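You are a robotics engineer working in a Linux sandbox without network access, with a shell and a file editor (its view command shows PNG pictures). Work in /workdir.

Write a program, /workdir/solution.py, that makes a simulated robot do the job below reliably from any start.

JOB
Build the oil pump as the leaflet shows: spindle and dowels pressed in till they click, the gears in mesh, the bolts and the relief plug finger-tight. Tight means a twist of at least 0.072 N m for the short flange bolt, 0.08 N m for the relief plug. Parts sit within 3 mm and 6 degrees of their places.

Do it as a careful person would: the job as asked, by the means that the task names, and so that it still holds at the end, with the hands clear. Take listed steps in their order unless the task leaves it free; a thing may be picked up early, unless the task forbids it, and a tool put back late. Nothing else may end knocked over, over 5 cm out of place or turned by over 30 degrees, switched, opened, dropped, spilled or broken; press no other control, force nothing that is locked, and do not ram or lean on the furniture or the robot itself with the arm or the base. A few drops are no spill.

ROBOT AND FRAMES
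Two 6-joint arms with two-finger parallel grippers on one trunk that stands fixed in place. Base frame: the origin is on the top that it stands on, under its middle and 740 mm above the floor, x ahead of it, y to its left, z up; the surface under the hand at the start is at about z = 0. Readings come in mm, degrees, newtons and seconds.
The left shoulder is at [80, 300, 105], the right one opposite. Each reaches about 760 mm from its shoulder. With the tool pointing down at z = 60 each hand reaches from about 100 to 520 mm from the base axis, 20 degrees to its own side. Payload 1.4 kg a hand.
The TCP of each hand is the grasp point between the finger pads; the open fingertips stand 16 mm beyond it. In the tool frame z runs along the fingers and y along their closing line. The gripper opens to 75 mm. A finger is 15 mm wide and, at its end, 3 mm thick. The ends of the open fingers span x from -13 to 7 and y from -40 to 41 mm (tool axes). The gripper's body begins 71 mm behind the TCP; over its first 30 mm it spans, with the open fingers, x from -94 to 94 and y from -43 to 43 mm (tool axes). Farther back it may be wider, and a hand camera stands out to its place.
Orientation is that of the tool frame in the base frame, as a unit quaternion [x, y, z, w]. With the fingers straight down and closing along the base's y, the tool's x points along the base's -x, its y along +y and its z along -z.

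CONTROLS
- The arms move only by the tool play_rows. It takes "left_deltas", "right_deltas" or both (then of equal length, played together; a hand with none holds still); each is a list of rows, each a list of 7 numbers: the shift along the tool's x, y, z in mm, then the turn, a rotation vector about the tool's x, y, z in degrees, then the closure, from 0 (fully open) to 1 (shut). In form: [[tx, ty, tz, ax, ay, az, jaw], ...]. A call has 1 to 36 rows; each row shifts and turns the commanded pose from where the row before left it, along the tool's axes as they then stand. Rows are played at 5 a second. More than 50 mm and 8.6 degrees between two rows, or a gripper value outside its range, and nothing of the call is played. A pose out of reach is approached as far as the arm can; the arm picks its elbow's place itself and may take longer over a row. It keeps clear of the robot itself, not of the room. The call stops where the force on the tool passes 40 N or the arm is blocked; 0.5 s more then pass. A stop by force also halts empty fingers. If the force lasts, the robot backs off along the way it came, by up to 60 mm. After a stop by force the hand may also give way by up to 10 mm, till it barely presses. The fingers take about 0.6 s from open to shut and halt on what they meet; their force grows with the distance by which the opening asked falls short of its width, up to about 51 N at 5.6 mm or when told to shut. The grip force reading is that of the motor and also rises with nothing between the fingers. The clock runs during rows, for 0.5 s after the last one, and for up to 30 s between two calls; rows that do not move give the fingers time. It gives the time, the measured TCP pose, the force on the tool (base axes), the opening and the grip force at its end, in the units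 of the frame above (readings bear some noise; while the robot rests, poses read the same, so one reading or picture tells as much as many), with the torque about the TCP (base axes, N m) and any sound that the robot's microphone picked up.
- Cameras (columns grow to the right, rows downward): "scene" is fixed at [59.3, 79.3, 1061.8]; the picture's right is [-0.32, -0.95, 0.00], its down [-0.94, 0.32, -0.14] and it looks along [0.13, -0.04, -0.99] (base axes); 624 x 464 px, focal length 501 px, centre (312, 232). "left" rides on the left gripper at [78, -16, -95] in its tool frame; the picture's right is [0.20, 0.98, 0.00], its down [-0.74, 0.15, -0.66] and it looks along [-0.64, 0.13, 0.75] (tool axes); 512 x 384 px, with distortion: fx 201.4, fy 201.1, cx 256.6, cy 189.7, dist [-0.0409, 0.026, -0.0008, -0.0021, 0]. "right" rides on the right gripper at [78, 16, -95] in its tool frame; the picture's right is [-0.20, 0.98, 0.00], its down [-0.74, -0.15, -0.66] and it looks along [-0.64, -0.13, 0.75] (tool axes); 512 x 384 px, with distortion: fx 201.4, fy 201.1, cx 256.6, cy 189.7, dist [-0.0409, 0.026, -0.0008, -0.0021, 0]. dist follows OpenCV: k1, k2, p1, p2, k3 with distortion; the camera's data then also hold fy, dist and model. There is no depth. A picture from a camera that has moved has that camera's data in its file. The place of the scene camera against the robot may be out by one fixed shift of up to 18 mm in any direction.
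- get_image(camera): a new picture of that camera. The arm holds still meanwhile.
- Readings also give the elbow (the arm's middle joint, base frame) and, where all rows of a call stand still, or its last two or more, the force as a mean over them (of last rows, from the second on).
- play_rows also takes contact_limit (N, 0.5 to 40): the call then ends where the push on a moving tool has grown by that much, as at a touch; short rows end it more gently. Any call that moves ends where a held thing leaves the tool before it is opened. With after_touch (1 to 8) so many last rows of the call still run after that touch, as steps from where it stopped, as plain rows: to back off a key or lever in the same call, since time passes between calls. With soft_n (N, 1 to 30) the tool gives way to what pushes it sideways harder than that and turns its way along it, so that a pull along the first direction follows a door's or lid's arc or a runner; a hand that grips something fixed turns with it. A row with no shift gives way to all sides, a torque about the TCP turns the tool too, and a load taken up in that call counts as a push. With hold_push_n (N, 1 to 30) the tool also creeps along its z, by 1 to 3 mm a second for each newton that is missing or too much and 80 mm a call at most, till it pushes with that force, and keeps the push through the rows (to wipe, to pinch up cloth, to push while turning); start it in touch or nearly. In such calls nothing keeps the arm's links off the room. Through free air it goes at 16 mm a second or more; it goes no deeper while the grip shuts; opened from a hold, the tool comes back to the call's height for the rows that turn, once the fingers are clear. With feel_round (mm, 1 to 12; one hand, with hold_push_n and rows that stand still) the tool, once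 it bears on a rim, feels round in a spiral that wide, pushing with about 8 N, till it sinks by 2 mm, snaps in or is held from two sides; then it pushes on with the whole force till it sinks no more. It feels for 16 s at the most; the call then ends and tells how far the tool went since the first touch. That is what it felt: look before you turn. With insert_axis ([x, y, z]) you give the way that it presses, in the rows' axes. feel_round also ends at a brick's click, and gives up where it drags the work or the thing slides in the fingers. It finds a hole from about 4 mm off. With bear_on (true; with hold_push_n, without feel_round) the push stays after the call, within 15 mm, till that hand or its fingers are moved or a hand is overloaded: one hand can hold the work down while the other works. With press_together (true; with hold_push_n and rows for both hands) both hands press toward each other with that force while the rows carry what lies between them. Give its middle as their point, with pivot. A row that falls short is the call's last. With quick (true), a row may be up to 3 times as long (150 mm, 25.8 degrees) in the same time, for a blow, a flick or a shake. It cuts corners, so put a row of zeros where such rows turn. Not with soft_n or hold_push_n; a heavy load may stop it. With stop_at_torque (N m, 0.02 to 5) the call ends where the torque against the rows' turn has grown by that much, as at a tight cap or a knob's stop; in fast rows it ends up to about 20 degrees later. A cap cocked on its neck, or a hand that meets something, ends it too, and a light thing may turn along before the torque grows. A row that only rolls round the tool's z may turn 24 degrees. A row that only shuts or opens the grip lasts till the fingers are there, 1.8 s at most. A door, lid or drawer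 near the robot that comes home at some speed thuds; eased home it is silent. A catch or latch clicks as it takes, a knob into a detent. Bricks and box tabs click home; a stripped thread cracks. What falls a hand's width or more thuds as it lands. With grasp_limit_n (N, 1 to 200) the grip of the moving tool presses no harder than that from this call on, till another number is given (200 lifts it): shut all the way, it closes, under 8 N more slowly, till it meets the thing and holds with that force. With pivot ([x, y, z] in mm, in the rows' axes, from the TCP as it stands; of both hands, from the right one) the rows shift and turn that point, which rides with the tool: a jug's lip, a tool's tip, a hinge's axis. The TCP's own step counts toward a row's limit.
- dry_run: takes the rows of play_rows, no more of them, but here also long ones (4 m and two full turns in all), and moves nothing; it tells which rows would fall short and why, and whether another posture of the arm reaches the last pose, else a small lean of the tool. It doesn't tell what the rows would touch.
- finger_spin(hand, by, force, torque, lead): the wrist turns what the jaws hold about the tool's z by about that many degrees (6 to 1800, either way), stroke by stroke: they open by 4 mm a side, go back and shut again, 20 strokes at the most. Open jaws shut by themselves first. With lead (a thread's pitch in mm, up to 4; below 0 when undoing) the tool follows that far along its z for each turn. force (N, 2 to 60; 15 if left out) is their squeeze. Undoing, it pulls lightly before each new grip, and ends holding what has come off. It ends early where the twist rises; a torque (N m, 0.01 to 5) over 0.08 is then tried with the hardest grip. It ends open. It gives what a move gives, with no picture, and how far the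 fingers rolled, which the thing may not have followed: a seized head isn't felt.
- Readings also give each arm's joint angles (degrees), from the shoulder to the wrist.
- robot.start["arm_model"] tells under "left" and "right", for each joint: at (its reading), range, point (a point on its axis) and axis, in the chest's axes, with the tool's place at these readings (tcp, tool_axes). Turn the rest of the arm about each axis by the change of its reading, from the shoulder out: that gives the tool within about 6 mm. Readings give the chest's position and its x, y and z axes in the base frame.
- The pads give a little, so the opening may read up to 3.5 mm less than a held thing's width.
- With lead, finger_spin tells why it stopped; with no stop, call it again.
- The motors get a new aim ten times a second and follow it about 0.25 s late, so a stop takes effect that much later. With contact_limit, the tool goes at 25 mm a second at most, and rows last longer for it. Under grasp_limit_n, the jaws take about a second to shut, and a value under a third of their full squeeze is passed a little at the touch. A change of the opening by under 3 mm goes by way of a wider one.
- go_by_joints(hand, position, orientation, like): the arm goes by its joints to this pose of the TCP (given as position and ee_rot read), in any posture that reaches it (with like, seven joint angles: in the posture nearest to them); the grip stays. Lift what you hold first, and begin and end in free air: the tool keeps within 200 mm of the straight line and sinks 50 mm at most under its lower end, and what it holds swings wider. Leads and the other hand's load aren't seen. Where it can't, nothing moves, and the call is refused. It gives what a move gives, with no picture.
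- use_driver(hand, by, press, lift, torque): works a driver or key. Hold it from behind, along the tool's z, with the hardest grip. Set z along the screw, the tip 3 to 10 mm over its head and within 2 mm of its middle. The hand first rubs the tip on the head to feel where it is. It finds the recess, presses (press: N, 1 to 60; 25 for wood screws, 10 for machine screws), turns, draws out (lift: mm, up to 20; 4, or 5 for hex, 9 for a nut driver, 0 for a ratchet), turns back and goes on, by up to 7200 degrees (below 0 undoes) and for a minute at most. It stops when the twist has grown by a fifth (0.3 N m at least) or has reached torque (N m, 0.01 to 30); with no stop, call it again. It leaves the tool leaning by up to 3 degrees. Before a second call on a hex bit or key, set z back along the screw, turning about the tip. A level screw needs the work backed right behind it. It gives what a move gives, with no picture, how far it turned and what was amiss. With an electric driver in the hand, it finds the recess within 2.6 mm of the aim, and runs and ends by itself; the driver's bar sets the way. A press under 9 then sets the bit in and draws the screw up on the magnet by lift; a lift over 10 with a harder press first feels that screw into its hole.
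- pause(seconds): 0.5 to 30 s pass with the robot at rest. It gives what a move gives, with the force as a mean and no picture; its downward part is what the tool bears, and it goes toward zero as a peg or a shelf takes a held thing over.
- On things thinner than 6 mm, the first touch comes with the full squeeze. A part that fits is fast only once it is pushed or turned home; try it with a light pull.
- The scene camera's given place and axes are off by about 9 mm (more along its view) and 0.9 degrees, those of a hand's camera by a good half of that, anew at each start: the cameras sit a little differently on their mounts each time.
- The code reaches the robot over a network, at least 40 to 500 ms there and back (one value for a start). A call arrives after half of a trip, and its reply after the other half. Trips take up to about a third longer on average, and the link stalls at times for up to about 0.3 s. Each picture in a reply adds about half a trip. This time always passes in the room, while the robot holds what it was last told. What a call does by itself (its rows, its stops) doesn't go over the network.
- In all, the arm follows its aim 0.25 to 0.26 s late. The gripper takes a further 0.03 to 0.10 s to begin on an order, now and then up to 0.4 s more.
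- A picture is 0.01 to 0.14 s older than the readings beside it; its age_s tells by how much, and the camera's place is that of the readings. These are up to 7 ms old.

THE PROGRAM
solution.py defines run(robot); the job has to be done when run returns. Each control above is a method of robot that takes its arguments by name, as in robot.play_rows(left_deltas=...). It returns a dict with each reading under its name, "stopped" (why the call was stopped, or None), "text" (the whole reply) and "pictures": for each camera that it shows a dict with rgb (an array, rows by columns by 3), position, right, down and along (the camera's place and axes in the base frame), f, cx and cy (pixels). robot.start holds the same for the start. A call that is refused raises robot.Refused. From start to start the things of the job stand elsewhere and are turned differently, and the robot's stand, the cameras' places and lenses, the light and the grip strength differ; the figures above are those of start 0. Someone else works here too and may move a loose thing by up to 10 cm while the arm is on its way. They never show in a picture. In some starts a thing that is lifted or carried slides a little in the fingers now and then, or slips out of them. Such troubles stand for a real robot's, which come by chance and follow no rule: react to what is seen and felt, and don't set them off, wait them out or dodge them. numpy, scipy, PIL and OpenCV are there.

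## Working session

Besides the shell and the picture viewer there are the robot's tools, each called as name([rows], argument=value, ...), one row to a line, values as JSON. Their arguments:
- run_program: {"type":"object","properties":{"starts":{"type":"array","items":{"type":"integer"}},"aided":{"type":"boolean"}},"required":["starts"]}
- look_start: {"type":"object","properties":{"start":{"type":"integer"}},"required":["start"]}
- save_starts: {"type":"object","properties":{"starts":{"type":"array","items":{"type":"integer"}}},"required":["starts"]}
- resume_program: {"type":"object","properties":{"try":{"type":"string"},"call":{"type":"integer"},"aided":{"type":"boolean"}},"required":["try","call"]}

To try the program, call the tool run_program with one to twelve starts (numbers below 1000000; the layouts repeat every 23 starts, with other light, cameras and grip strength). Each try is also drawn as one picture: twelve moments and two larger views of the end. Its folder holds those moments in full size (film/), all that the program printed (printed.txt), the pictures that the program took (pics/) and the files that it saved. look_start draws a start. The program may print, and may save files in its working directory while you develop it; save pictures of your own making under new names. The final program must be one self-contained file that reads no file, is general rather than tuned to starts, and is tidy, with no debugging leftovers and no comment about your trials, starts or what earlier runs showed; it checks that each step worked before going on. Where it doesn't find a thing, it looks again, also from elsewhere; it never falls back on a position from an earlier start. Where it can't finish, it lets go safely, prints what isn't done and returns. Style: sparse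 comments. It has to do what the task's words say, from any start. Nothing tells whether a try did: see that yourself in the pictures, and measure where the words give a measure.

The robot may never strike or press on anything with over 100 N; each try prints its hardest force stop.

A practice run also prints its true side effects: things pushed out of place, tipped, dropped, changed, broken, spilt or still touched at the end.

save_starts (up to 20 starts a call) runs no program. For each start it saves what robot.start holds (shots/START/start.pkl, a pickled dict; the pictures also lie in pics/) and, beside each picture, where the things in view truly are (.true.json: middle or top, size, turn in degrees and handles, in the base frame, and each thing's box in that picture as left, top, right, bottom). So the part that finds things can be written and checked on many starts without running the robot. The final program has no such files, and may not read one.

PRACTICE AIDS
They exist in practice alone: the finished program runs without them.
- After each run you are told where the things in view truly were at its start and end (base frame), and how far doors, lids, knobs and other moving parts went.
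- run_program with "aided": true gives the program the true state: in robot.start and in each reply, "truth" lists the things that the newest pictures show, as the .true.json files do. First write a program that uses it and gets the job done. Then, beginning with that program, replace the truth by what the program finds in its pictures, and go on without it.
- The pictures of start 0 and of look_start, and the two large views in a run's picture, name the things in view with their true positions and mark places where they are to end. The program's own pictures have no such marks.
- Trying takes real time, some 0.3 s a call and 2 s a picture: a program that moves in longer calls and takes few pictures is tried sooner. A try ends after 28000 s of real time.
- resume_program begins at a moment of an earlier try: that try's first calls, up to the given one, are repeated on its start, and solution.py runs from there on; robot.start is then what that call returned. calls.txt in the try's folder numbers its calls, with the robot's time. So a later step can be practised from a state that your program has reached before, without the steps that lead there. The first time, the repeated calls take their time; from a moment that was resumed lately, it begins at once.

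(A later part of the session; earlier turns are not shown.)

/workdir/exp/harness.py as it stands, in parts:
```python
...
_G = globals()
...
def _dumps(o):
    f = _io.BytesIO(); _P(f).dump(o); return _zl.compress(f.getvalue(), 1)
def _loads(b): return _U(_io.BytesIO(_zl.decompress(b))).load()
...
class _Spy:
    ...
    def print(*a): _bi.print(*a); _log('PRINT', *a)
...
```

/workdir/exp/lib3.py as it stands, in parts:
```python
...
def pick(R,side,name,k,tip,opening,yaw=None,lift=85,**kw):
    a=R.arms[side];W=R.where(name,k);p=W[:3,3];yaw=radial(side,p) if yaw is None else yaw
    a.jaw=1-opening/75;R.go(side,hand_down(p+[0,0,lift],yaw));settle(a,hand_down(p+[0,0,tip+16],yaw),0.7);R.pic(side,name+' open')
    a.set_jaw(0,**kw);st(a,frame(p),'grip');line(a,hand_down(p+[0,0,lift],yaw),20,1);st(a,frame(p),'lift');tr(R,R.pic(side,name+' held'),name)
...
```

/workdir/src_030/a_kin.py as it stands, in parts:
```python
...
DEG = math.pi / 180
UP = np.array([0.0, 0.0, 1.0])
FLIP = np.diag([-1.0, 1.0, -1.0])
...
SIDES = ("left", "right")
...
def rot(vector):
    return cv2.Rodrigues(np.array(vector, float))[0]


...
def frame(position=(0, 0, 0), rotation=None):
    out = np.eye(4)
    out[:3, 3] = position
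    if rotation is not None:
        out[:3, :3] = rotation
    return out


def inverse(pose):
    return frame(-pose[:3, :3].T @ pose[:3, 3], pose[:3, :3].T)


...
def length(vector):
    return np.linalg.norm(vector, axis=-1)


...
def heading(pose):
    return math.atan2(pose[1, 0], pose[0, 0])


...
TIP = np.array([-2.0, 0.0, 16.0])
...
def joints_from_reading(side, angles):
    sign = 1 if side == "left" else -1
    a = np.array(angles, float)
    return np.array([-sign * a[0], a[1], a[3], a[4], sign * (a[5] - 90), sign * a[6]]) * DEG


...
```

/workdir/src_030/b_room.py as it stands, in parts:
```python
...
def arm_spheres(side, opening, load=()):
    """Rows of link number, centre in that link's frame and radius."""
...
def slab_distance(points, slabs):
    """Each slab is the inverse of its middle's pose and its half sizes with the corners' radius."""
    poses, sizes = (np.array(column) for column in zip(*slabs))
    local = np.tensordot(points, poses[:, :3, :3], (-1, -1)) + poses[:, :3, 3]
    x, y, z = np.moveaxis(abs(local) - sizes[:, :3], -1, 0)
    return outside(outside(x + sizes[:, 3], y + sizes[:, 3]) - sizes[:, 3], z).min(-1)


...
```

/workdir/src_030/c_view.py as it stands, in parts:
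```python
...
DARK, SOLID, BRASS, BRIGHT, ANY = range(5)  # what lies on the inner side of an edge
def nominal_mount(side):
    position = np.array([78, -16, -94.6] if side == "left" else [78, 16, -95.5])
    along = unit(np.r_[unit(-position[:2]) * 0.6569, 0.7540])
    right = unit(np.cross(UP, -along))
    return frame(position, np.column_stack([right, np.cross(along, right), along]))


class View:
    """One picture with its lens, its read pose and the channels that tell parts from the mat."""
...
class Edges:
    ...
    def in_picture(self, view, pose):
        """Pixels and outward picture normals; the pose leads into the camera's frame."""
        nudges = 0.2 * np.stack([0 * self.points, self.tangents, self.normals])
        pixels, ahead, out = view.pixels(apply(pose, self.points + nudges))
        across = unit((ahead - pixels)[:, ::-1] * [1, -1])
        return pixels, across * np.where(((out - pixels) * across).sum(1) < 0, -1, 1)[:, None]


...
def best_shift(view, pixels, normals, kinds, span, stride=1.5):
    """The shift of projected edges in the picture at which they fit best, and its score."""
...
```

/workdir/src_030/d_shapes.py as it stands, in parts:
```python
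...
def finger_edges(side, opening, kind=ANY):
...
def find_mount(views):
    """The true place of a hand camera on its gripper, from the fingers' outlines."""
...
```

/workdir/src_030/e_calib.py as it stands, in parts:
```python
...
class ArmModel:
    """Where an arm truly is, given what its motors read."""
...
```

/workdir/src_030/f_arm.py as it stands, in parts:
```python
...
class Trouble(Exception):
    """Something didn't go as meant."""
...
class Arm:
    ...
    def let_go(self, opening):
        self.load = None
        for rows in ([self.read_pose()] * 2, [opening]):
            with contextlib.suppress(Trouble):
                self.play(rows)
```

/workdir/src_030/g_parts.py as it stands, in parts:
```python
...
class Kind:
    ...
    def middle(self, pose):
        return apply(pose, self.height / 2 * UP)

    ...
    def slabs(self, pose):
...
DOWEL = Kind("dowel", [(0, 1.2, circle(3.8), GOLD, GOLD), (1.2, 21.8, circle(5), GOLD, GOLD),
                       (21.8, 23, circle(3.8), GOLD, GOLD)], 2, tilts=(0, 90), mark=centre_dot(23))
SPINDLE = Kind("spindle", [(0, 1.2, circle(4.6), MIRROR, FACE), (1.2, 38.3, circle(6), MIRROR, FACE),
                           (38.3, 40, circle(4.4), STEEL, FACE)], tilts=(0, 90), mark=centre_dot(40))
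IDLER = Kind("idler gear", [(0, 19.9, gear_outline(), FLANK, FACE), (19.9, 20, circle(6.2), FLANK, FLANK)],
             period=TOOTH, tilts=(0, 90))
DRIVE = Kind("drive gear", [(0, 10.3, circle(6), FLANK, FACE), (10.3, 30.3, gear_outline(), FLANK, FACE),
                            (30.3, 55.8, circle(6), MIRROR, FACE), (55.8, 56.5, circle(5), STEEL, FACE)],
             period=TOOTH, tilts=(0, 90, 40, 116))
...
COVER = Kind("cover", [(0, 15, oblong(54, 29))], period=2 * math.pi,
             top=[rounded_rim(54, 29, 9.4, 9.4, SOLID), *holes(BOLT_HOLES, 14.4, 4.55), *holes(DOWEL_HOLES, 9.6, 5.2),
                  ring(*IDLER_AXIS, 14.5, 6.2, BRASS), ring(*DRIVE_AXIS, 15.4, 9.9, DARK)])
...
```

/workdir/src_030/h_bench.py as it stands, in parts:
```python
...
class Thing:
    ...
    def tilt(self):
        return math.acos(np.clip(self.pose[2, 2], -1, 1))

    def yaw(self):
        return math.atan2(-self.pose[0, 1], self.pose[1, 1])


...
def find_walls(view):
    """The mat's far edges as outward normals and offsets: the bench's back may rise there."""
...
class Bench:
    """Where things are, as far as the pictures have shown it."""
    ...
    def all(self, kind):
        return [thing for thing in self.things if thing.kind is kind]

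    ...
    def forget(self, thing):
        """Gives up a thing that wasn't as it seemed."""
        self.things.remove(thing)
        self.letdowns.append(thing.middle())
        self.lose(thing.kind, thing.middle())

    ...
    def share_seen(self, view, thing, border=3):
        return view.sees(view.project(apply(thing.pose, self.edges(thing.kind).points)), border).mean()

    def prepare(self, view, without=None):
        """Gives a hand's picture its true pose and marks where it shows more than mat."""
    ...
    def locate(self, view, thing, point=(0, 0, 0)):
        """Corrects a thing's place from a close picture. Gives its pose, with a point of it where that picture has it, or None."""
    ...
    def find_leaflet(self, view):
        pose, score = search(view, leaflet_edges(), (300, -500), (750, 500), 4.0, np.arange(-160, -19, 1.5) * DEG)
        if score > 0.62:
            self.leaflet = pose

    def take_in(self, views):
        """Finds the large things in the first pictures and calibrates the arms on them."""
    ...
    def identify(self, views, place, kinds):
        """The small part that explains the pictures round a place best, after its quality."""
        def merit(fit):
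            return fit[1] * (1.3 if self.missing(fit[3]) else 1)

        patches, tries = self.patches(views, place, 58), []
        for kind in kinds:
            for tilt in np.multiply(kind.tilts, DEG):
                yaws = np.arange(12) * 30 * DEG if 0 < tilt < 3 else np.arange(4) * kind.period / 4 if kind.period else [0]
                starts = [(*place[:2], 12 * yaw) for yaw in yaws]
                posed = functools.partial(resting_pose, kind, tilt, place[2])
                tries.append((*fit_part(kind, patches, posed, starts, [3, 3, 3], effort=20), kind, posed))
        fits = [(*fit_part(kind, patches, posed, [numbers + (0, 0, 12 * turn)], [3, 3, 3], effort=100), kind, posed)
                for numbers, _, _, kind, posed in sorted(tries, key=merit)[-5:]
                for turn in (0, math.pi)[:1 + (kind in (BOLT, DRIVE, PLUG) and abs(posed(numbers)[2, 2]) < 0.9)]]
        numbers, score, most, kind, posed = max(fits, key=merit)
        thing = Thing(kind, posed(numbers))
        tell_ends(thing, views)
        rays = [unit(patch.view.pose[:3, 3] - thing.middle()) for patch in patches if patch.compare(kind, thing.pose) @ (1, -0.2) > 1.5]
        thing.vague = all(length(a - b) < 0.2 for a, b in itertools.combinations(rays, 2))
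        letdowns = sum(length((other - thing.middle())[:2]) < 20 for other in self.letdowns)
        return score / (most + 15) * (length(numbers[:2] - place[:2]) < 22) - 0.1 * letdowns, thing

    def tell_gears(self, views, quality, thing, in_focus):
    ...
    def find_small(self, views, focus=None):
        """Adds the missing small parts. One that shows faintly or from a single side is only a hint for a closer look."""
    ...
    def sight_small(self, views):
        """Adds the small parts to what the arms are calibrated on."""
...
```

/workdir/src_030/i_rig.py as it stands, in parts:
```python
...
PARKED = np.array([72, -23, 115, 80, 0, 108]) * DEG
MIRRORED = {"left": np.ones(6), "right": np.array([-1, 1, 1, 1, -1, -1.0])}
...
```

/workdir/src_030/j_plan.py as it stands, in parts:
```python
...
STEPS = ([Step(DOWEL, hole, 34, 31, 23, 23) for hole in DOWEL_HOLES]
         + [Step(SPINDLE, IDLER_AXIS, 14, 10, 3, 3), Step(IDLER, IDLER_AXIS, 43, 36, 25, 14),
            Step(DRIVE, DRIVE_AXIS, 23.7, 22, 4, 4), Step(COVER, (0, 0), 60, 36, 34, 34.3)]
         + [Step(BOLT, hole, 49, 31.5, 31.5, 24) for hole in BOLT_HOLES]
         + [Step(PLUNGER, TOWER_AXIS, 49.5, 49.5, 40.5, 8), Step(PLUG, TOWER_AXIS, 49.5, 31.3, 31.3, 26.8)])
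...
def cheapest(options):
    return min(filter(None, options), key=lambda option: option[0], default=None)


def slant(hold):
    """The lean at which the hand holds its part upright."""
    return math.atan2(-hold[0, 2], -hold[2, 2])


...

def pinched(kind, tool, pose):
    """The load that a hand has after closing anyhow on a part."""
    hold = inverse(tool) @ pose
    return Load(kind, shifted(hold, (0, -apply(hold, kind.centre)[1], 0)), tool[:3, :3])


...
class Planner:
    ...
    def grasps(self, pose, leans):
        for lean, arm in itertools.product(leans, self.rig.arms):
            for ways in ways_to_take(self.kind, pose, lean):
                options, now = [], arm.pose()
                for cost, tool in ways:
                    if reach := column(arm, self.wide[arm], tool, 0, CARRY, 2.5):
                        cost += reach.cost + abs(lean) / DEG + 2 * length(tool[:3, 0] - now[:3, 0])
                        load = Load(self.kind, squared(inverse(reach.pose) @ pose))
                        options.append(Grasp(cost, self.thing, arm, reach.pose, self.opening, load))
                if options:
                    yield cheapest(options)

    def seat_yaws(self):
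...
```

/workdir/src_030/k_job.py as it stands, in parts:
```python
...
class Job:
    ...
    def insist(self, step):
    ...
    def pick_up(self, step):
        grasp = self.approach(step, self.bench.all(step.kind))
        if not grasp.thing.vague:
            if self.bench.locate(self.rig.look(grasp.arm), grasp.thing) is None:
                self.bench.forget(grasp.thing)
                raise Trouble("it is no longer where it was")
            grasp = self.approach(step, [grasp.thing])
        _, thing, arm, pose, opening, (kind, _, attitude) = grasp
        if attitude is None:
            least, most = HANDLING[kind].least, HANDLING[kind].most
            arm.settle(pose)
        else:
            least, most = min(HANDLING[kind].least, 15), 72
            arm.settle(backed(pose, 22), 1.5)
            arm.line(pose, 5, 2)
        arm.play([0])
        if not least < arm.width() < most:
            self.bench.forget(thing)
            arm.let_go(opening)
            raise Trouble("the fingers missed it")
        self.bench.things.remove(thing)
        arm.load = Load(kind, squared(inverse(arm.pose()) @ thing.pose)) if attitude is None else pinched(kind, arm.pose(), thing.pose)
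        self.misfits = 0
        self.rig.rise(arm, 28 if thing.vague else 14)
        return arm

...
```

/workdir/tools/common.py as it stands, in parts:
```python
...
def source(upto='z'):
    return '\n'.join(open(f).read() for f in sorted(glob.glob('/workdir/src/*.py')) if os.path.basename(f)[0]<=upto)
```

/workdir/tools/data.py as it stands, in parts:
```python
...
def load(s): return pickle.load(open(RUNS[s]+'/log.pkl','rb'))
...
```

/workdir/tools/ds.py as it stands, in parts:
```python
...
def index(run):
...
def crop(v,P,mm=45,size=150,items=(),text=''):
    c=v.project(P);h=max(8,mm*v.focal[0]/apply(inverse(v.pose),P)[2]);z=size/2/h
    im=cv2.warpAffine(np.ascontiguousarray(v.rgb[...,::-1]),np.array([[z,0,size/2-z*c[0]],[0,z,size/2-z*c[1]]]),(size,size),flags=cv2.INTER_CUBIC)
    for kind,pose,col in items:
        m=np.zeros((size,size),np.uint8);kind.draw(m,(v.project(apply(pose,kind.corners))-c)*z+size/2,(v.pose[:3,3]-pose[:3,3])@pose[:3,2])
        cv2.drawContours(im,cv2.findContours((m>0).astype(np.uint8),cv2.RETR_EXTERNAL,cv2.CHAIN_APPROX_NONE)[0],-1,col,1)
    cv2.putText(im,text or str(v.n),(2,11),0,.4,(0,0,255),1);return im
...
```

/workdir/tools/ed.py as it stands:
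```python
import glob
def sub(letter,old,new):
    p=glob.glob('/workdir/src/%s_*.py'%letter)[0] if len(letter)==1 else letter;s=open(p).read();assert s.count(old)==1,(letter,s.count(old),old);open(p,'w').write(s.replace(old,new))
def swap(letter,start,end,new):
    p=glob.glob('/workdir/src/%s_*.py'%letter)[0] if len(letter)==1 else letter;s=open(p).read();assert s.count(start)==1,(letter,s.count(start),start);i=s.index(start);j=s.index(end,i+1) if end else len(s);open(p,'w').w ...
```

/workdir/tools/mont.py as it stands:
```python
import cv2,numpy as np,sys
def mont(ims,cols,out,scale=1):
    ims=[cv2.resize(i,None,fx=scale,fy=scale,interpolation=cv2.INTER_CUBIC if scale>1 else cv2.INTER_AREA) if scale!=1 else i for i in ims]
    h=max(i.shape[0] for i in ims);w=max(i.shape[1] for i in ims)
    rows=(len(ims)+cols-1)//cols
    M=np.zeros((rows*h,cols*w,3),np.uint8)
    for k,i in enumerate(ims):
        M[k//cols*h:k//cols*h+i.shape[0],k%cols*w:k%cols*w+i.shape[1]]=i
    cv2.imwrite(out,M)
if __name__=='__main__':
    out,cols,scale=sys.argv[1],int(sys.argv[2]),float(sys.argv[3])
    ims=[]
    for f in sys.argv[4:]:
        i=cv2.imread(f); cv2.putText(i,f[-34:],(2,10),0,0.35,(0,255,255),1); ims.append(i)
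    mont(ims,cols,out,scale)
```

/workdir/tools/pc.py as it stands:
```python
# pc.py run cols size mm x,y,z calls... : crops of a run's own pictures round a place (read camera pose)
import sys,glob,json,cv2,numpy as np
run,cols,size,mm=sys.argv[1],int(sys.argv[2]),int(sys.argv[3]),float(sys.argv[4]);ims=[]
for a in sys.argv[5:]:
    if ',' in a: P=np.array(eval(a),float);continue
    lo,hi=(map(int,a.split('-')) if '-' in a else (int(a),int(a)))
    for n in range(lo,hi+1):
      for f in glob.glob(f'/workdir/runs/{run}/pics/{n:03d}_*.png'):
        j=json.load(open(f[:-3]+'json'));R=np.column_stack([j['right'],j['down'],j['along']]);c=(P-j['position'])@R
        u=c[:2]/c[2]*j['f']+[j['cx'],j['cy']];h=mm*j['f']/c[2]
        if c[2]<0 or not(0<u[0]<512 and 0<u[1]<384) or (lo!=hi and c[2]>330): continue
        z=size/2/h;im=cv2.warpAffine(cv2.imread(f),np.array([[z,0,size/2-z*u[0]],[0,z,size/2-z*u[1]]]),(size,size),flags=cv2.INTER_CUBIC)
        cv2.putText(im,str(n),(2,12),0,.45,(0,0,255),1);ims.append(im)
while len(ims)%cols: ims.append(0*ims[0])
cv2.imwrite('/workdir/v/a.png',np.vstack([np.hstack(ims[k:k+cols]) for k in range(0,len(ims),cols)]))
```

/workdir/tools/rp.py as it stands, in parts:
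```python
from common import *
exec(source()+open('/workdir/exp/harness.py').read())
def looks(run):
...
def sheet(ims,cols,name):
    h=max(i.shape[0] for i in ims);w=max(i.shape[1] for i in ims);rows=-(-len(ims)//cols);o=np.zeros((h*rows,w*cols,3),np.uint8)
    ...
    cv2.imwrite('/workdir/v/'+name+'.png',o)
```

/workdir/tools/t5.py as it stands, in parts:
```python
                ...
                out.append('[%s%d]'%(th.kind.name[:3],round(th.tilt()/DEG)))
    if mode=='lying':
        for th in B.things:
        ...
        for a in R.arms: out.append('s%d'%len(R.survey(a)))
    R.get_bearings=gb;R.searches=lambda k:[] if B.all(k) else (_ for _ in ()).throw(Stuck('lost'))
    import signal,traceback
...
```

View /workdir/v/a.png

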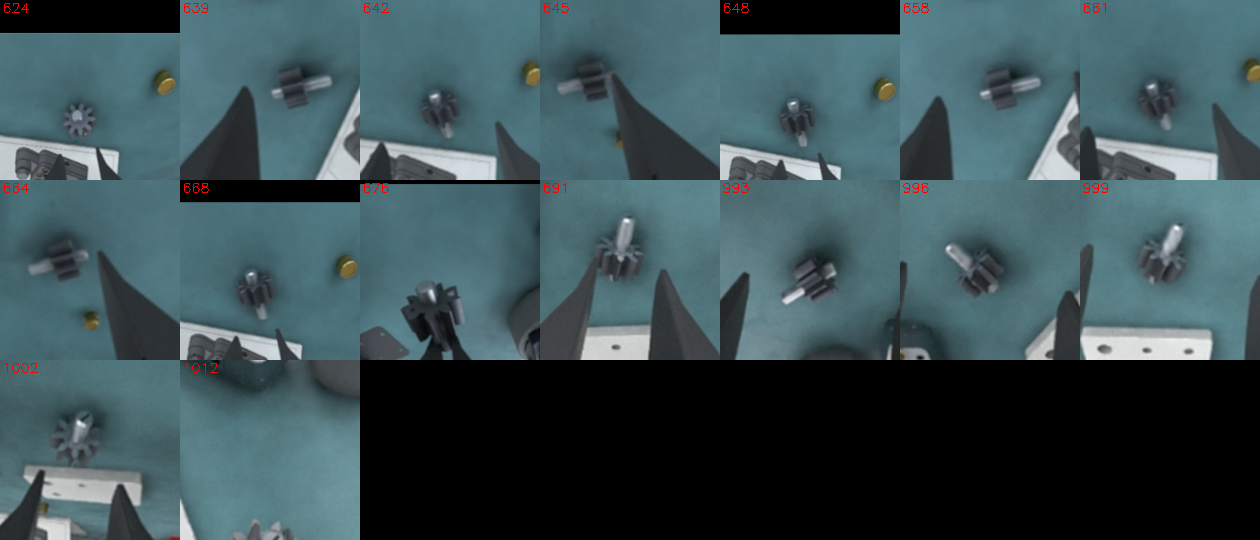

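```bash
cd /workdir/tools; export OMP_NUM_THREADS=1; cat ../runs/030_start111/pics/691_left.json; cat common.py; cat ../exp/harness.py; cat > raw.py <<'EOF'
# raw pictures of a harness-free run: raw_bench(run) -> Bench after the survey; raw_view(run,n,B,opening)
exec(open('/workdir/tools/ds.py').read())
import json
def numbers_of(run): return sorted({int(f.split('/')[-1].split('_')[0]) for f in glob.glob(f'/workdir/runs/{run}/pics/*.json')})[1:]
def raw_view(run,n,B=None,opening=None):
    f=glob.glob(f'/workdir/runs/{run}/pics/{n:03d}_*.png')[0];p=json.load(open(f[:-3]+'json'));p['rgb']=cv2.imread(f)[...,::-1];side=f.split('_')[-1][:-4]
    v=View(side,p,opening or 0);v.rgb=p['rgb'];v.n=n
    if opening is None:
        def sc(o):
            e=finger_edges(side,o,DARK);return best_shift(v,*e.in_picture(v,inverse(B.models[side].mount if B else nominal_mount(side))),e.kinds,1.5 if B else 21)[1]
        v.opening=max(np.arange(6,76,1.5) if B else (10.5,75),key=sc)
    v.arms={s:v.joints if s==side else PARKED*MIRRORED[s] for s in SIDES}
    if B: B.prepare(v)
    return v
def raw_bench(run):
    p=f'/tmp/rb_{run}.pkl'
    if not os.path.exists(p):
        ns=numbers_of(run);vs=[]
        for n in ns[:18]:
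            if n>75: break
            vs.append(raw_view(run,n))
        B=Bench({s:ArmModel(s) for s in SIDES})
        f=f'/workdir/runs/{run}/pics/000_scene.';q=json.load(open(f+'json'));q['rgb']=cv2.imread(f+'png')[...,::-1];sv=View('scene',q);B.find_leaflet(sv);B.walls=find_walls(sv)
        for v in vs:
            if v.camera=='left': v.arms['right']=joints_from_reading('right',[0.3,26.4,0,73.3,82,89.8,.3])
        for s in SIDES: B.models[s].mount=find_mount([v for v in vs if v.camera==s])
        B.take_in(vs);B.find_small(vs);B.sight_small(vs);open(p,'wb').write(_dumps(B))
    return _loads(open(p,'rb').read())
EOF
cat > q.py <<'EOF'
exec(open('raw.py').read())
run='030_start111';B=raw_bench(run);print([(t.kind.name,np.round(t.middle())) for t in B.things])
B.things=[t for t in B.things if t.kind not in (DOWEL,SPINDLE,IDLER,DRIVE)];B.fitted=[(s.kind,frame((*s.place,s.seat))) for s in STEPS[:4]]
ns=numbers_of(run);ims=[]
for last,P in ((218,(470,-105,15)),(645,(470,-105,15)),(710,(120,90,15)),(730,(120,90,15)),(749,(120,90,15)),(999,(120,90,15))):
    k=ns.index(last);k-=last in(710,730,749);vs=[raw_view(run,n,B) for n in ns[k-2:k+1]]
    B.find_small(vs,np.array(P,float))
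    for t in B.all(DRIVE):
        print(last,np.round(t.middle(),1),round(t.tilt()/DEG),round(t.yaw()/DEG));ims+=[crop(v,t.middle(),50,200,[(DRIVE,t.pose,(0,255,255))]) for v in vs]
        v=raw_view(run,ns[k+1],B);p0=t.pose;r=B.locate(v,t);print('  ',r is not None,np.round(t.middle(),1),round(t.tilt()/DEG),round(t.yaw()/DEG));ims.append(crop(v,t.middle(),50,200,[(DRIVE,p0,(0,255,255)),(DRIVE,t.pose,(0,0,255))]))
        B.things.remove(t)
sheet(ims,4,'a')
EOF
python q.py
```

```text
{"position": [6.2, 100.1, 188.5], "right": [0.0604, 0.9977, -0.0313], "down": [0.735, -0.0232, 0.6777], "along": [0.6754, -0.064, -0.7347], "f": 201.4, "cx": 256.6, "cy": 189.7, "fy": 201.1, "dist": [-0.0409, 0.026, -0.0008, -0.0021, 0], "model": "radial", "age_s": 0.079}import sys,pickle,glob,os,json,time
sys.path.insert(0,'/workdir/tools')
from mont import mont
import numpy as np
np.set_printoptions(precision=2,suppress=True,linewidth=170)
def source(upto='z'):
    return '\n'.join(open(f).read() for f in sorted(glob.glob('/workdir/src/*.py')) if os.path.basename(f)[0]<=upto)


# ================= practice harness (never part of the final program)
import pickle as _pk, io as _io, time as _time, traceback as _tb, builtins as _bi, os as _os, zlib as _zl
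np.set_printoptions(precision=2, suppress=True, linewidth=170)
_G = globals()
_KINDS = {k.name: k for k in LARGE + SMALL + (POLE, PLATE)}
class _P(_pk.Pickler):
    def persistent_id(s, o):
        if isinstance(o, Kind): return ('k', o.name)
        if isinstance(o, type) and _G.get(o.__name__) is o and o.__module__ == Job.__module__: return ('c', o.__name__)
        if isinstance(o, (_Spy, View)): return ('n', 0)
class _U(_pk.Unpickler):
    def persistent_load(s, p): return _KINDS[p[1]] if p[0] == 'k' else _G[p[1]] if p[0] == 'c' else None
def _dumps(o):
    f = _io.BytesIO(); _P(f).dump(o); return _zl.compress(f.getvalue(), 1)
def _loads(b): return _U(_io.BytesIO(_zl.decompress(b))).load()
_SHORT = {'oil pump body': 'body', 'pump cover': 'cover', 'idler gear': 'idler', 'drive gear': 'drive', 'relief plunger': 'plunger', 'idler spindle': 'spindle', 'dowel': 'dowel', 'short flange bolt': 'bolt', 'relief plug': 'plug'}
class _Spy:
    def __init__(s, robot, n):
        s.robot, s.start, s.Refused, s.n, s.seen, s.truth = robot, robot.start, robot.Refused, n, {}, robot.start.get('truth')
        s.note(robot.start); s.drop = None; s.random = np.random.default_rng(int(np.asarray(robot.start['pictures']['scene']['rgb']).sum()) if robot.start.get('pictures') and 'scene' in robot.start['pictures'] else n)
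    def note(s, r):
        out = []
        for t in r.get('truth') or []:
            key = (t['name'], *t['centre'], t.get('yaw'), t.get('tilt'))
            if key not in s.seen:
                s.seen[key] = 1
                out.append('%s(%d,%d z%d..%d y%d t%d)' % (_SHORT.get(t['name'], t['name']), *t['centre'][:2], *t.get('foot_top_z', (0, 0)), t.get('yaw') or 0, t.get('tilt') or 0))
        s.truth = r.get('truth') or s.truth
        return ' '.join(out)
    def __getattr__(s, name):
        def call(**kw):
            k = 'left' if 'left_deltas' in kw else 'right'; arm = _JOB.rig.arms[k == 'right']
            if name == 'play_rows' and arm.load and s.drop is not None:
                s.drop -= 1
                if s.drop < 0:
                    s.drop = None; s.n += 1; jaw = max(0, 1 - (arm.width() + 7) / 75)
                    rows = kw[k + '_deltas'][:30]; cut = int(s.random.integers(min(2, len(rows)), len(rows) + 1))
                    rows = rows[:cut] + [r[:6] + [jaw] for r in rows[cut:]] + [[0] * 6 + [jaw]] * 3 + [[0] * 6 + [1]]
                    _log('  %d INJECTED DROP' % s.n, s.note(s.robot.play_rows(**{**kw, k + '_deltas': rows})))
                    kw = {k + '_deltas': [[0] * 6 + [1]]}; r = s.robot.play_rows(**kw); s.n += 1
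                    _log('  %d AFTER' % s.n, s.note(r)); return {**r, 'stopped': 'the held thing left the tool'}
            r = getattr(s.robot, name)(**kw); s.n += 1
            if name == 'get_image':
                _log('  %d PIC %s' % (s.n, kw['camera']), s.note(r)); s.picture = r
            elif name == 'dry_run':
                if 'every row' not in r['text']: _log('  %d DRY' % s.n, r['text'][:170])
            else:
                k = 'left' if 'left_deltas' in kw else 'right'
                extra = [l for l in r['text'].split('\n') if not l.startswith(('left_', 'right_', 'time', 'chest', 'left joints', 'right joints', 'truth'))]
                arm = _JOB.rig.arms[k == 'right']; old = _JOB.rig.readings; _JOB.rig.readings = {**old, **r}
                tip, want = apply(arm.pose(), TIP), apply(arm.pose(arm.command), TIP); yaw = heading(arm.pose()) / DEG; _JOB.rig.readings = old
                _log('  %d %.0fs %s%d%s tip %.1f %.1f %.1f y%.0f miss %.1f %.1f %.1f F %.0f %.0f %.0f M%.2f w%.1f/%.0f' % (
                    s.n, r['time_s'], k[0].upper(), len(kw[k + '_deltas']), ''.join(o[0] for o in kw if 'deltas' not in o), *tip, yaw, *(tip - want),
                    *r[k + '_wrist_force'], r[k + '_wrist_torque'][2], r[k + '_gripper_width'], r[k + '_gripper_force']), *(['##', r['stopped'], extra] if extra or r['stopped'] else []), s.note(r))
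            return r
        return call
def _log(*a): _bi.print(*a, file=_OUT, flush=True)
def _brief(o):
    if isinstance(o, np.ndarray) and o.shape == (4, 4): return '<%.1f %.1f %.1f y%.1f t%.1f>' % (*o[:3, 3], heading(o) / DEG, math.acos(min(1, abs(o[2, 2]))) / DEG)
    if isinstance(o, Load): return ('hold' if o.attitude is None else 'PINCH') + '(%.1f %.1f %.1f s%.1f y%.1f)' % (*o.hold[:3, 3], slant(o.hold) / DEG, heading(o.hold) / DEG)
    if isinstance(o, (Step, Thing)): return o.kind.name + (_brief(o.pose) + '?' * getattr(o, 'vague', 0) if isinstance(o, Thing) else '')
    if isinstance(o, (Kind,)): return o.name
    if isinstance(o, Arm): return o.side
    if isinstance(o, View): return _brief(o.load) if o.load else ''
    if isinstance(o, (tuple, list)): return '[' + ' '.join(map(_brief, o[:6])) + ']'
    if isinstance(o, (float, np.floating)): return '%.2f' % o
    return str(o) if isinstance(o, (int, bool, np.bool_, str, type(None))) else ''
def _trace(c, *names):
    def wrap_(n, o):
        def g(self, *a, **k):
            t, args = _time.process_time(), ' '.join(map(_brief, a))
            if n in ('fit', 'take_head', 'set_down', 'pick_up', 'finish', 'insert', 'shift_body'): _log('>', n, args)
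            try: r = o(self, *a, **k)
            except Trouble as e:
                _log('!', n, args, type(e).__name__.upper(), e); raise
            if n not in ('fit', 'take_head', 'finish', 'insert'): _log(' .', n, args, '->', _brief(r), '(%.1fs)' % (_time.process_time() - t))
            return r
        return g
    for n in names: setattr(c, n, wrap_(n, getattr(c, n)))
def _state():
    rig = _JOB.rig; old = rig.readings; rig.readings = {k: v for k, v in old.items() if k != 'pictures'}
    b = _dumps(_JOB); rig.readings = old; return b
_run = run
def run(robot):
    global _OUT, _JOB, print
    _OUT = open('out.txt', 'w'); looks = open('looks.pkl', 'wb')
    def print(*a): _bi.print(*a); _log('PRINT', *a)
    resume = _G.get('RESUME')
    spy = _Spy(robot, int(resume.split('_')[-1]) if resume else 0)
    _trace(Job, 'fit', 'take_head', 'set_down', 'pick_up', 'choose_grasp', 'finish', 'confirm', 'insert', 'shift_body')
    _trace(Bench, *[n for n in ('locate', 'measure_load', 'read_teeth', 'shows_fitted', 'take_in', 'find_again', 'find_stray') if hasattr(Bench, n)])
    _trace(Descent, 'wiggle', 'tap', 'slide_in', 'press_in'); _trace(Screwing, 'run_down', 'tighten')
    Job.PATIENCE = _G.get('PATIENCE', Job.PATIENCE)
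    if _G.get('NOSCREW'):
        Screwing.run_down = lambda s: s.stroke(0, 22.5, 3, quick=True)
        Screwing.tighten = lambda s: s.arm.play([s.arm.aim(s.tool(s.yaw)), s.handling.release])
    init, insist, look, bearings = Job.__init__, Job.insist, Rig.look, Rig.get_bearings
    def init_(self, r):
        global _JOB
        init(self, r); _JOB = self
        if resume:
            self.__dict__.update(_loads(open(resume, 'rb').read()).__dict__)
            self.rig.robot, self.rig.readings = r, {**self.rig.readings, **r.start}
    def insist_(self, step):
        if self.done >= _G.get('UPTO', 99): raise Stuck('practice ends here')
        open('state_%d_%d' % (self.done, spy.n), 'wb').write(_state()); _log('=== STEP', self.done, step.kind.name, 'call', spy.n)
        if self.done in _G.get('SKIP', ()): return
        spy.drop = None
        if spy.random.random() < _G.get('DROPS', 0): spy.drop = int(spy.random.choice([0, 0, 0, 0, 0, 1, 2, 3]))
        try: insist(self, step)
        except Stuck:
            if 'DROPS' not in _G: raise
            _log('PRINT GAVE UP', step.kind.name); self.finish()
        except Exception: _log('CRASH', _tb.format_exc()); raise
        if _G.get('BORE') and self.done in (5, 10):
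            try:
                self.draw_back(); rig = self.rig; place = apply(self.bench.body().pose, (*TOWER_AXIS, 0))
                for lean, z, yaw, arm in itertools.product((18, 10), (190, 210), np.arange(0, 360, 20) * DEG, rig.arms):
                    tool = hand_down((0, 0, 0), yaw, lean * DEG); tool = shifted(tool, place + z * UP - (tool @ arm.model.mount)[:3, 3])
                    q = arm.model.posture(tool, 0, 3)
                    if q is not None and rig.room(arm, 75).clearance(q) > 16 and apply(tool, TIP)[2] > 76:
                        rig.park(rig.other(arm)); rig.travel(arm, q); rig.look(arm); _log('BORE', self.done, spy.n); break
            except Trouble: pass
    def look_(self, arm):
        v = look(self, arm); p = dict(spy.picture['pictures'][arm.side]); p['rgb'] = cv2.imencode('.png', np.asarray(p['rgb'], np.uint8))[1]
        _pk.dump(dict(n=spy.n, side=arm.side, picture=p, truth=spy.picture.get('truth'), state=_state()), looks); looks.flush(); return v
    def bearings_(self):
        if not resume: bearings(self)
        _log('THINGS', ' '.join(_brief(t) for t in self.bench.things), 'MISSING', [k.name for k in SMALL + LARGE if self.bench.missing(k)])
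    Job.__init__, Job.insist, Rig.look, Rig.get_bearings = init_, insist_, look_, bearings_
    try: _run(spy)
    except Exception: _log('CRASH', _tb.format_exc()); _bi.print('CRASH', _tb.format_exc()[-300:])
[('pump body', array([114., -54.,  25.])), ('cover', array([ 388., -354.,    8.])), ('bolt holder', array([ 265., -389.,   11.])), ('parts holder', array([268.,  82.,   7.])), ('idler gear', array([ 277., -228.,   10.])), ('drive gear', array([ 428., -111.,   28.])), ('plunger', array([404., -20.,   9.])), ('relief plug', array([ 216., -527.,   18.])), ('dowel', array([452.,  15.,  12.])), ('spindle', array([196.,  80.,  20.])), ('bolt', array([ 151., -279.,   18.])), ('bolt', array([ 225., -270.,   18.])), ('bolt', array([243., -43.,  18.])), ('bolt', array([ 362., -261.,   18.])), ('dowel', array([217., 228.,  12.]))]
218 [477.7 -88.1  18.3] 90 11
   True [482.3 -87.7  18.3] 90 21
645 [469.7 -90.6  18.3] 90 31
   True [472.8 -87.6  18.3] 90 31
710 [113.3  97.9  18.3] 90 166
   True [113.6  98.6  18.3] 90 163
730 [113.6  98.3  18.3] 90 164
   True [113.9  99.2  18.3] 90 162
749 [113.6  99.1  18.3] 90 165
   True [113.6  99.7  18.3] 90 163
999 [116.4 101.   18.3] 90 160
   True [117.8 101.5  18.3] 90 157
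```

View /workdir/v/a.png

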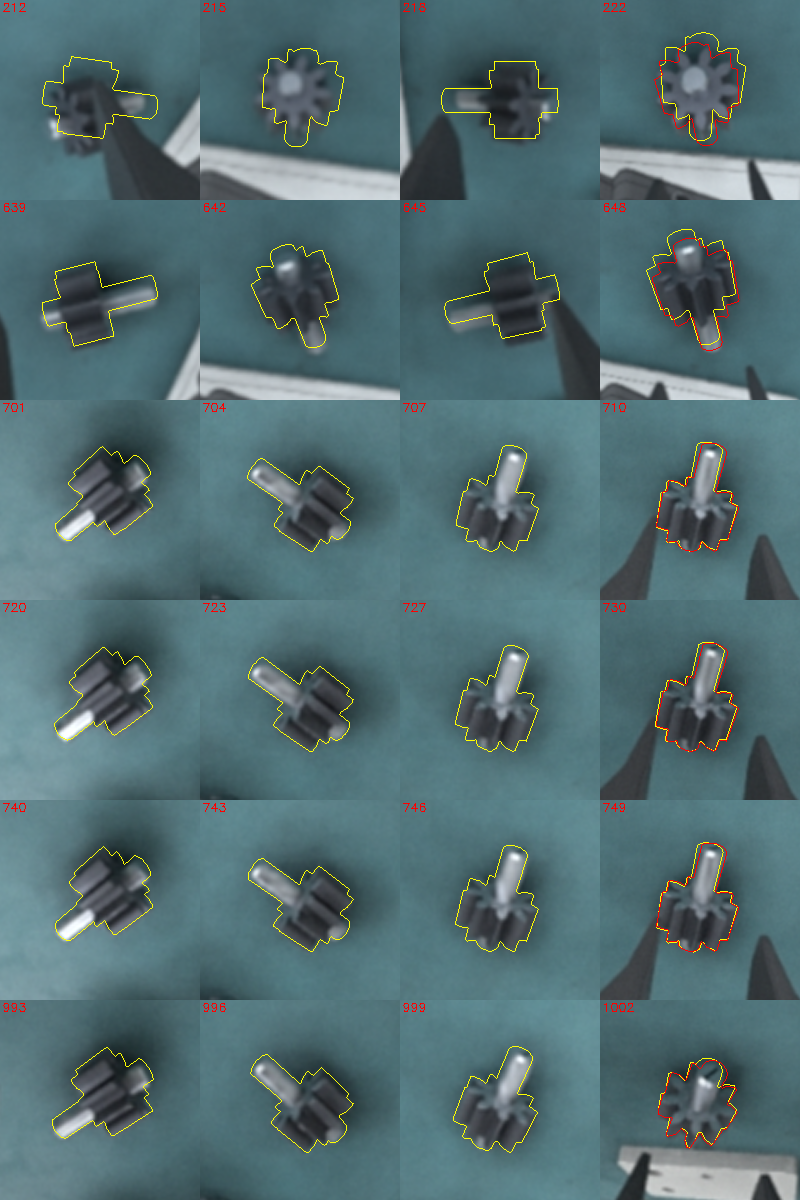

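```bash
cd /workdir/tools; export OMP_NUM_THREADS=1; cat > seq.py <<'EOF'
import glob,json,sys,numpy as np
run,lo,hi=sys.argv[1],float(sys.argv[2]),float(sys.argv[3])
fs=sorted(glob.glob(f'/workdir/runs/{run}/pics/*.json'),key=lambda f:int(f.split('/')[-1].split('_')[0]))[3:]
calls=[l.split() for l in open(f'/workdir/runs/{run}/calls.txt')]
g=[i for i,c in enumerate(calls) if c[3]=='get_image']
for k,(f,i) in enumerate(zip(fs,g)):
    nxt=g[k+1] if k+1<len(g) else len(calls)
    if lo<float(calls[i][1])<hi:
        j=json.load(open(f));print(f.split('/')[-1][:-5],*calls[i][:2],np.round(j['position']),np.round(j['along'],2),*[round(float(b[1])-float(a[1]),1) for a,b in zip(calls[i:nxt],calls[i+1:nxt]) if b[3]=='play_rows'][:22])
EOF
python seq.py 030_start106 270 560
```

```text
210_left 182 280.1 [149.  91. 183.] [ 0.67  0.1  -0.74] 5.3 5.0
216_right 187 291.4 [386. -13. 169.] [ 0.68 -0.37 -0.63] 1.2 3.8 2.3 2.4 2.4 2.3 2.2 1.2 2.3 1.2
232_right 201 313.9 [375. -14. 160.] [ 0.67 -0.38 -0.63] 2.1
235_right 204 316.4 [402.  44. 210.] [ 0.33 -0.54 -0.78] 3.1
238_right 207 319.8 [ 338. -116.  207.] [ 0.69  0.21 -0.69] 3.2
241_right 210 323.1 [ 492. -198.  204.] [-0.01  0.68 -0.73] 4.1
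244_right 213 328.4 [385. -30. 178.] [ 0.63 -0.3  -0.72] 1.6 2.3
249_right 217 332.8 [367.  19. 209.] [ 0.52 -0.43 -0.74] 2.6
252_right 220 335.5 [ 335. -118.  199.] [ 0.73  0.23 -0.64] 3.1
255_right 223 338.9 [ 495. -196.  205.] [-0.01  0.68 -0.73] 4.2
258_right 226 344.1 [387. -29. 178.] [ 0.63 -0.29 -0.72] 1.2 3.3 2.0 1.5 2.2 5.0 3.3 2.2 1.6 1.1 1.0 0.9 2.0 4.5
278_right 244 377.1 [   5. -102.  223.] [ 0.62 -0.18 -0.76] 2.6
281_right 247 379.8 [  74. -226.  233.] [ 0.33  0.46 -0.82] 3.1
284_right 250 383.2 [ 248. -185.  222.] [-0.55  0.33 -0.77] 1.4
287_right 253 385.4 [ 194. -175.  195.] [-0.47  0.39 -0.79] 1.2 3.8 1.4 2.2 1.8
296_right 261 396.6 [288. -68. 181.] [-0.67  0.12 -0.73] 1.8 1.1
300_right 265 400.1 [312.  62. 178.] [-0.66  0.13 -0.74] 2.6 2.4 2.4 2.3 1.4 1.4 1.3 1.4 0.9 1.0 1.0 1.7
314_right 278 420.0 [313.  62. 190.] [-0.65  0.14 -0.75] 7.8 2.3 7.8 1.5
322_left 285 441.6 [380.  42. 195.] [-0.48 -0.41 -0.77] 1.6 3.4 2.3 1.0 2.2 5.0
331_left 294 458.4 [135.  94. 213.] [ 0.42  0.54 -0.73] 1.4 1.4
335_left 298 461.8 [137.  18. 201.] [ 0.31  0.55 -0.78] 2.6 2.4 1.4 1.3 1.4 1.2 2.3 3.0 2.6 2.7 2.4 3.0 2.8 2.7 2.8 2.8 2.8 2.7 2.8 2.8 2.7 2.8
```

```bash
cd /workdir/tools; export OMP_NUM_THREADS=1; python pc.py 030_start106 4 280 110 471,-48,10 216 232 235 238 244 249 252 258
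```

```text
(no output)
```

View /workdir/v/a.png

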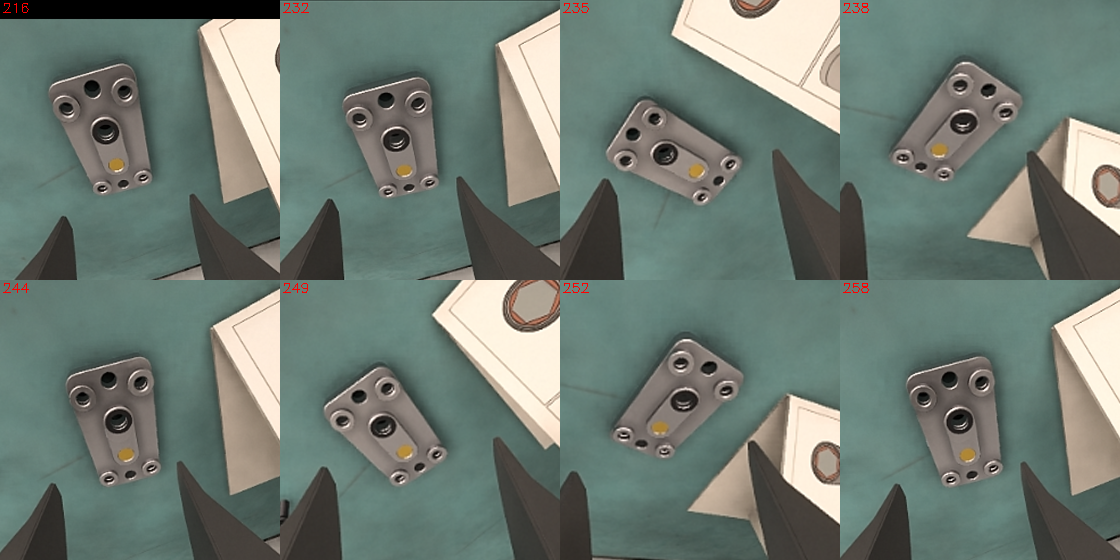

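```bash
cd /workdir/tools; export OMP_NUM_THREADS=1; cat > q.py <<'EOF'
exec(open('raw.py').read())
run='030_start106';B=raw_bench(run)
_fe,_ad=fit_edges,adjust
def fit_edges(*a,**k):
    r=_fe(*a,**k);print('   found %.2f'%r[2],r[0][:3],r[0][3:]/DEG);return r
def adjust(*a):
    r=_ad(*a);print('   misfit %.1f'%r[-1]);return r
for n in (216,232,235,238,241,244,249,252,255,258):
    v=raw_view(run,n,B);t=B.all(COVER)[0];print(n,np.round(v.joints/DEG),'seen %.2f'%B.share_seen(v,t));r=B.locate(v,t);print('  ',r is not None,t.middle(),heading(t.pose)/DEG)
EOF
python q.py
```

```text
216 [ 29.  54.  32.  86.  -7. -48.] seen 1.00
   found 0.91 [ 1.62  5.07 -7.17] [ 0.81 -1.09 -0.15]
   misfit 1.4
   True [483.81 -55.62   7.5 ] 164.01070521548243
232 [ 30.  49.  44.  81.  -8. -48.] seen 1.00
   found 0.91 [-3.28 -6.38  6.71] [-1.05  1.01  0.19]
   misfit 95.8
   False [483.66 -55.74   7.5 ] 164.0595876773487
235 [ 30.  38.  57.  75.   1. -88.] seen 1.00
   found 0.88 [-1.54 -4.57  2.19] [-0.63  0.51  0.11]
   misfit 25.3
   True [486.98 -52.53   7.5 ] 163.96647793819037
238 [30. 41. 49. 85. -0. -3.] seen 1.00
   found 0.93 [-1.88 -0.49  4.93] [-0.8   0.58 -0.  ]
   misfit 23.3
   True [488.42 -52.9    7.5 ] 163.9911505091092
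241 [29. 39. 56. 76. -2. 83.] seen 0.82
   found 0.93 [1.05 1.15 1.73] [-0.61 -0.1   0.3 ]
   misfit 0.5
   True [486.62 -54.27   7.5 ] 164.18183341646377
244 [ 26.  52.  38.  85.   0. -45.] seen 1.00
   found 0.90 [-2.34 -3.05  1.51] [-0.6   0.29 -0.16]
   misfit 3.1
   True [489.39 -52.22   7.5 ] 164.00047356368842
249 [ 30.  38.  56.  77.   1. -68.] seen 1.00
   found 0.92 [ 3.35  1.9  -0.5 ] [ 0.17 -0.25 -0.08]
   misfit 0.9
   True [485.74 -53.05   7.5 ] 163.95060404848772
252 [30. 37. 57. 77. -0. -3.] seen 1.00
   found 0.89 [-0.68  0.63  0.24] [-0.18  0.    0.1 ]
   misfit 0.2
   True [486.21 -53.9    7.5 ] 164.0473354835404
255 [29. 40. 54. 77. -2. 83.] seen 0.83
   found 0.94 [-0.06 -0.28 -0.35] [-0.46  0.02  0.09]
   misfit 0.4
   True [486.21 -54.03   7.5 ] 164.14191577076235
258 [ 26.  53.  36.  86.   1. -45.] seen 1.00
   found 0.91 [-2.6  -3.46  1.09] [-0.5   0.25 -0.07]
   misfit 3.2
   True [489.34 -51.59   7.5 ] 164.0487887322159
```

```bash
cd /workdir/tools; export OMP_NUM_THREADS=1; cat > q.py <<'EOF'
exec(open('ed.py').read())
sub('j', """def pinched(kind, tool, pose):
""", """def meets_teeth(load):
    \"\"\"Whether fingers that are to shut on the drive gear's shaft would meet the gear; their backs are the wider side.\"\"\"
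    return load.kind is DRIVE and not -68 * DEG < slant(load.hold) < 104 * DEG


def pinched(kind, tool, pose):
""")
sub('j', """                if options:
                    yield cheapest(options)
""", """                if best := cheapest(option for option in options if not meets_teeth(option.load)):
                    yield best
""")
sub('k', """            self.bench.forget(thing)
            arm.let_go(opening)
            raise Trouble("the fingers missed it")
        self.bench.things.remove(thing)
""", """            self.bench.forget(thing)
            arm.barred.append(pose)
            arm.let_go(opening)
            raise Trouble("the fingers missed it")
        self.bench.things.remove(thing)
        self.bench.letdowns.clear()
""")
sub('h', """        thing.vague = all(length(a - b) < 0.2 for a, b in itertools.combinations(rays, 2))
        letdowns = sum(length((other - thing.middle())[:2]) < 20 for other in self.letdowns)
""", """        letdowns = sum(length((other - thing.middle())[:2]) < 20 for other in self.letdowns)
        thing.vague = letdowns > 1 or all(length(a - b) < 0.2 for a, b in itertools.combinations(rays, 2))
""")
sub('/workdir/exp/harness.py', """        try: insist(self, step)
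""", """        spy.left = _G.get('REDROP', {}).get(self.done, 0)
        try: insist(self, step)
""")
sub('/workdir/exp/harness.py', """    def bearings_(self):
""", """    pick = Job.pick_up
    def pick_(self, step):
        things = self.bench.all(step.kind)
        if spy.left and things and all(t.tilt() < 0.2 and not t.vague for t in things): spy.left -= 1; spy.drop = int(spy.random.choice([0, 0, 0, 1]))
        return pick(self, step)
    Job.pick_up = pick_; spy.left = 0
    def bearings_(self):
""")
EOF
python q.py; cat > q.py <<'EOF'
from common import *
exec(source())
f=arm_spheres('left',12);f=f[f[:,4]<10]
for s in range(-120,131,10):
    hold=frame(TIP-7*UP,rot([0,s*DEG,0])@FLIP)@frame(-48*UP)
    print(round(slant(hold)/DEG),'%.1f'%(slab_distance(f[:,1:4],DRIVE.slabs(hold)[1:2])-f[:,4]).min(),end=' | ')
EOF
python q.py; sed -i "s/    if mode=='lying':/    if mode=='drive':\n        th=B.all(DRIVE)[0];B.things=[t for t in B.things if t.kind not in (DOWEL,SPINDLE,IDLER)];B.fitted=[(e.kind,frame((*e.place,e.seat))) for e in STEPS[:4]];J.done=4;STEPS=STEPS[:5]\n        for _ in range(50):\n            new=DRIVE.resting(th.middle()*[1,1,0]+rng.uniform(10,90)*rot_z(rng.uniform(0,6.3))[:,0],rng.uniform(0,6.3),rng.choice([40,90,90,116,116])*DEG)\n            if B.space_at(apply(new,DRIVE.corners)*[1,1,0],th).min()>2: th.spot.pose=new;break\n        out.append('[%d %d t%d]'%(*th.middle()[:2],round(th.tilt()\/DEG)))\n    if mode=='lying':/; s/R.searches=lambda k:\[\] if B.all(k) else/R.searches=lambda k:[] if B.all(k) or not B.missing(k) else/" t5.py; T=120 timeout 560 ./par t5.py "range(23,46)" drive | sed 's/c[0-9][0-9]* //g'
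```

```text
-120 -8.5 | -110 -6.0 | -100 -4.3 | -90 -2.3 | -80 0.2 | -70 3.2 | -60 6.7 | -50 8.7 | -40 8.7 | -30 8.9 | -20 9.3 | -10 9.9 | 0 10.7 | 10 9.6 | 20 8.8 | 30 8.1 | 40 7.7 | 50 7.5 | 60 7.6 | 70 7.9 | 80 8.4 | 90 9.2 | 100 7.0 | 110 3.0 | 120 -1.1 | 130 -4.3 | 23 L0 [76 60 t116] s9 s9 driL96 >(149,80) driR-46 >(109,79) driL0 =-1; sim 170 cpu 18
25 L2 [205 230 t90] s8 s9 driL46 >(130,100) driL0 =0; sim 118 cpu 24
27 L4 [388 202 t90] s8 s9 driL90 >(129,20) driR-53 >(109,79) driR0 =-1; sim 157 cpu 23
29 L6 [269 303 t116] s9 s8 driL-116 ROUGH >(389,140) driL96 >(109,80) driR-53 >(229,39) driL0 =0; sim 204 cpu 29
31 L8 [421 284 t40] s9 s9 driL20 =1; sim 96 cpu 15
33 L10 [410 168 t90] s9 s9 driL90 >(169,60) driR-46 >(129,119) driL0 =-1; sim 171 cpu 18
35 L12 [265 353 t90] s8 s8 driL90 >(109,-79) driR46 >(109,119) driR0 =-1; sim 153 cpu 33
37 L14 [338 275 t116] s9 s7 driL116 ROUGH >(169,459) driL96 >(149,-79) driL-46 >(129,-79) driL0 =-1; sim 173 cpu 25
39 L16 [398 133 t90] s9 s9 driL100 >(109,-99) driR-46 >(109,-100) driL0 =-1; sim 169 cpu 15
41 L18 [148 420 t116] s9 s9 driL-116 ROUGH >(189,-119) driR96 >(249,-40) driL-53 >(269,60) driR0 =-1; sim 217 cpu 26
43 L20 [525 270 t90] s6 s9 driL100 >(249,20) driR-46 >(169,79) driR0 =-1; sim 149 cpu 16
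45 L22 [316 135 t116] s5 s8 driL96 >(309,0) driL46 >(309,0) driR0 =-1; sim 152 cpu 18
24 L1 [311 -130 t90] s8 s5 driR-53 >(109,59) driR0 =-1; sim 113 cpu 18
26 L3 [168 294 t90] s8 s9 driL90 >(109,-99) driR46 >(149,-100) driL0 =-1; sim 171 cpu 21
28 L5 [426 324 t116] s9 s8 driL96 >(129,120) driR-46 >(109,-80) driR0 =-1; sim 161 cpu 24
30 L7 [184 -21 t116] s9 s8 driR96 >(149,0) driL-46 >(129,-19) driR0 =-1; sim 174 cpu 27
32 L9 [71 154 t90] s9 s9 driL-90 ROUGH >(109,-39) driL-46 >(109,-39) driL0 =-1; sim 150 cpu 25
34 L11 [189 423 t116] s9 s8 driL116 ROUGH >(389,-19) driL96 >(109,80) driR-53 >(109,-60) driL0 =-1; sim 196 cpu 20
36 L13 [241 527 t116] s9 s9 driL96 >(109,-59) driL-53 >(249,60) driL0 =-1; sim 154 cpu 20
38 L15 [393 345 t90] s8 s9 driL90 >(109,-59) driR-46 >(129,-40) driL0 =-1; sim 175 cpu 21
40 L17 [148 204 t40] s8 s9 driL20 =0; sim 91 cpu 21
42 L19 [361 -83 t40] s8 s9 driR20 =0; sim 90 cpu 15
44 L21 [381 211 t40] s8 s8 driL-20 =3; sim 90 cpu 31
```

```bash
cd /workdir; cat tools/mkh; tools/mkh "PATIENCE=800" "DROPS=0" "NOSCREW=1" "SKIP=(0,1,5,6,7,8,9,10)" "REDROP={4:3,11:1}"; python -c "import ast;ast.parse(open('solution.py').read())"; tail -7 solution.py | cut -c1-100
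```

```text
cat /workdir/src/*.py /workdir/exp/harness.py > /workdir/solution.py
for a in "$@"; do echo "$a" >> /workdir/solution.py; done
python3 -c "exec(open('/workdir/solution.py').read())"
    try: _run(spy)
    except Exception: _log('CRASH', _tb.format_exc()); _bi.print('CRASH', _tb.format_exc()[-300:])
PATIENCE=800
DROPS=0
NOSCREW=1
SKIP=(0,1,5,6,7,8,9,10)
REDROP={4:3,11:1}
```

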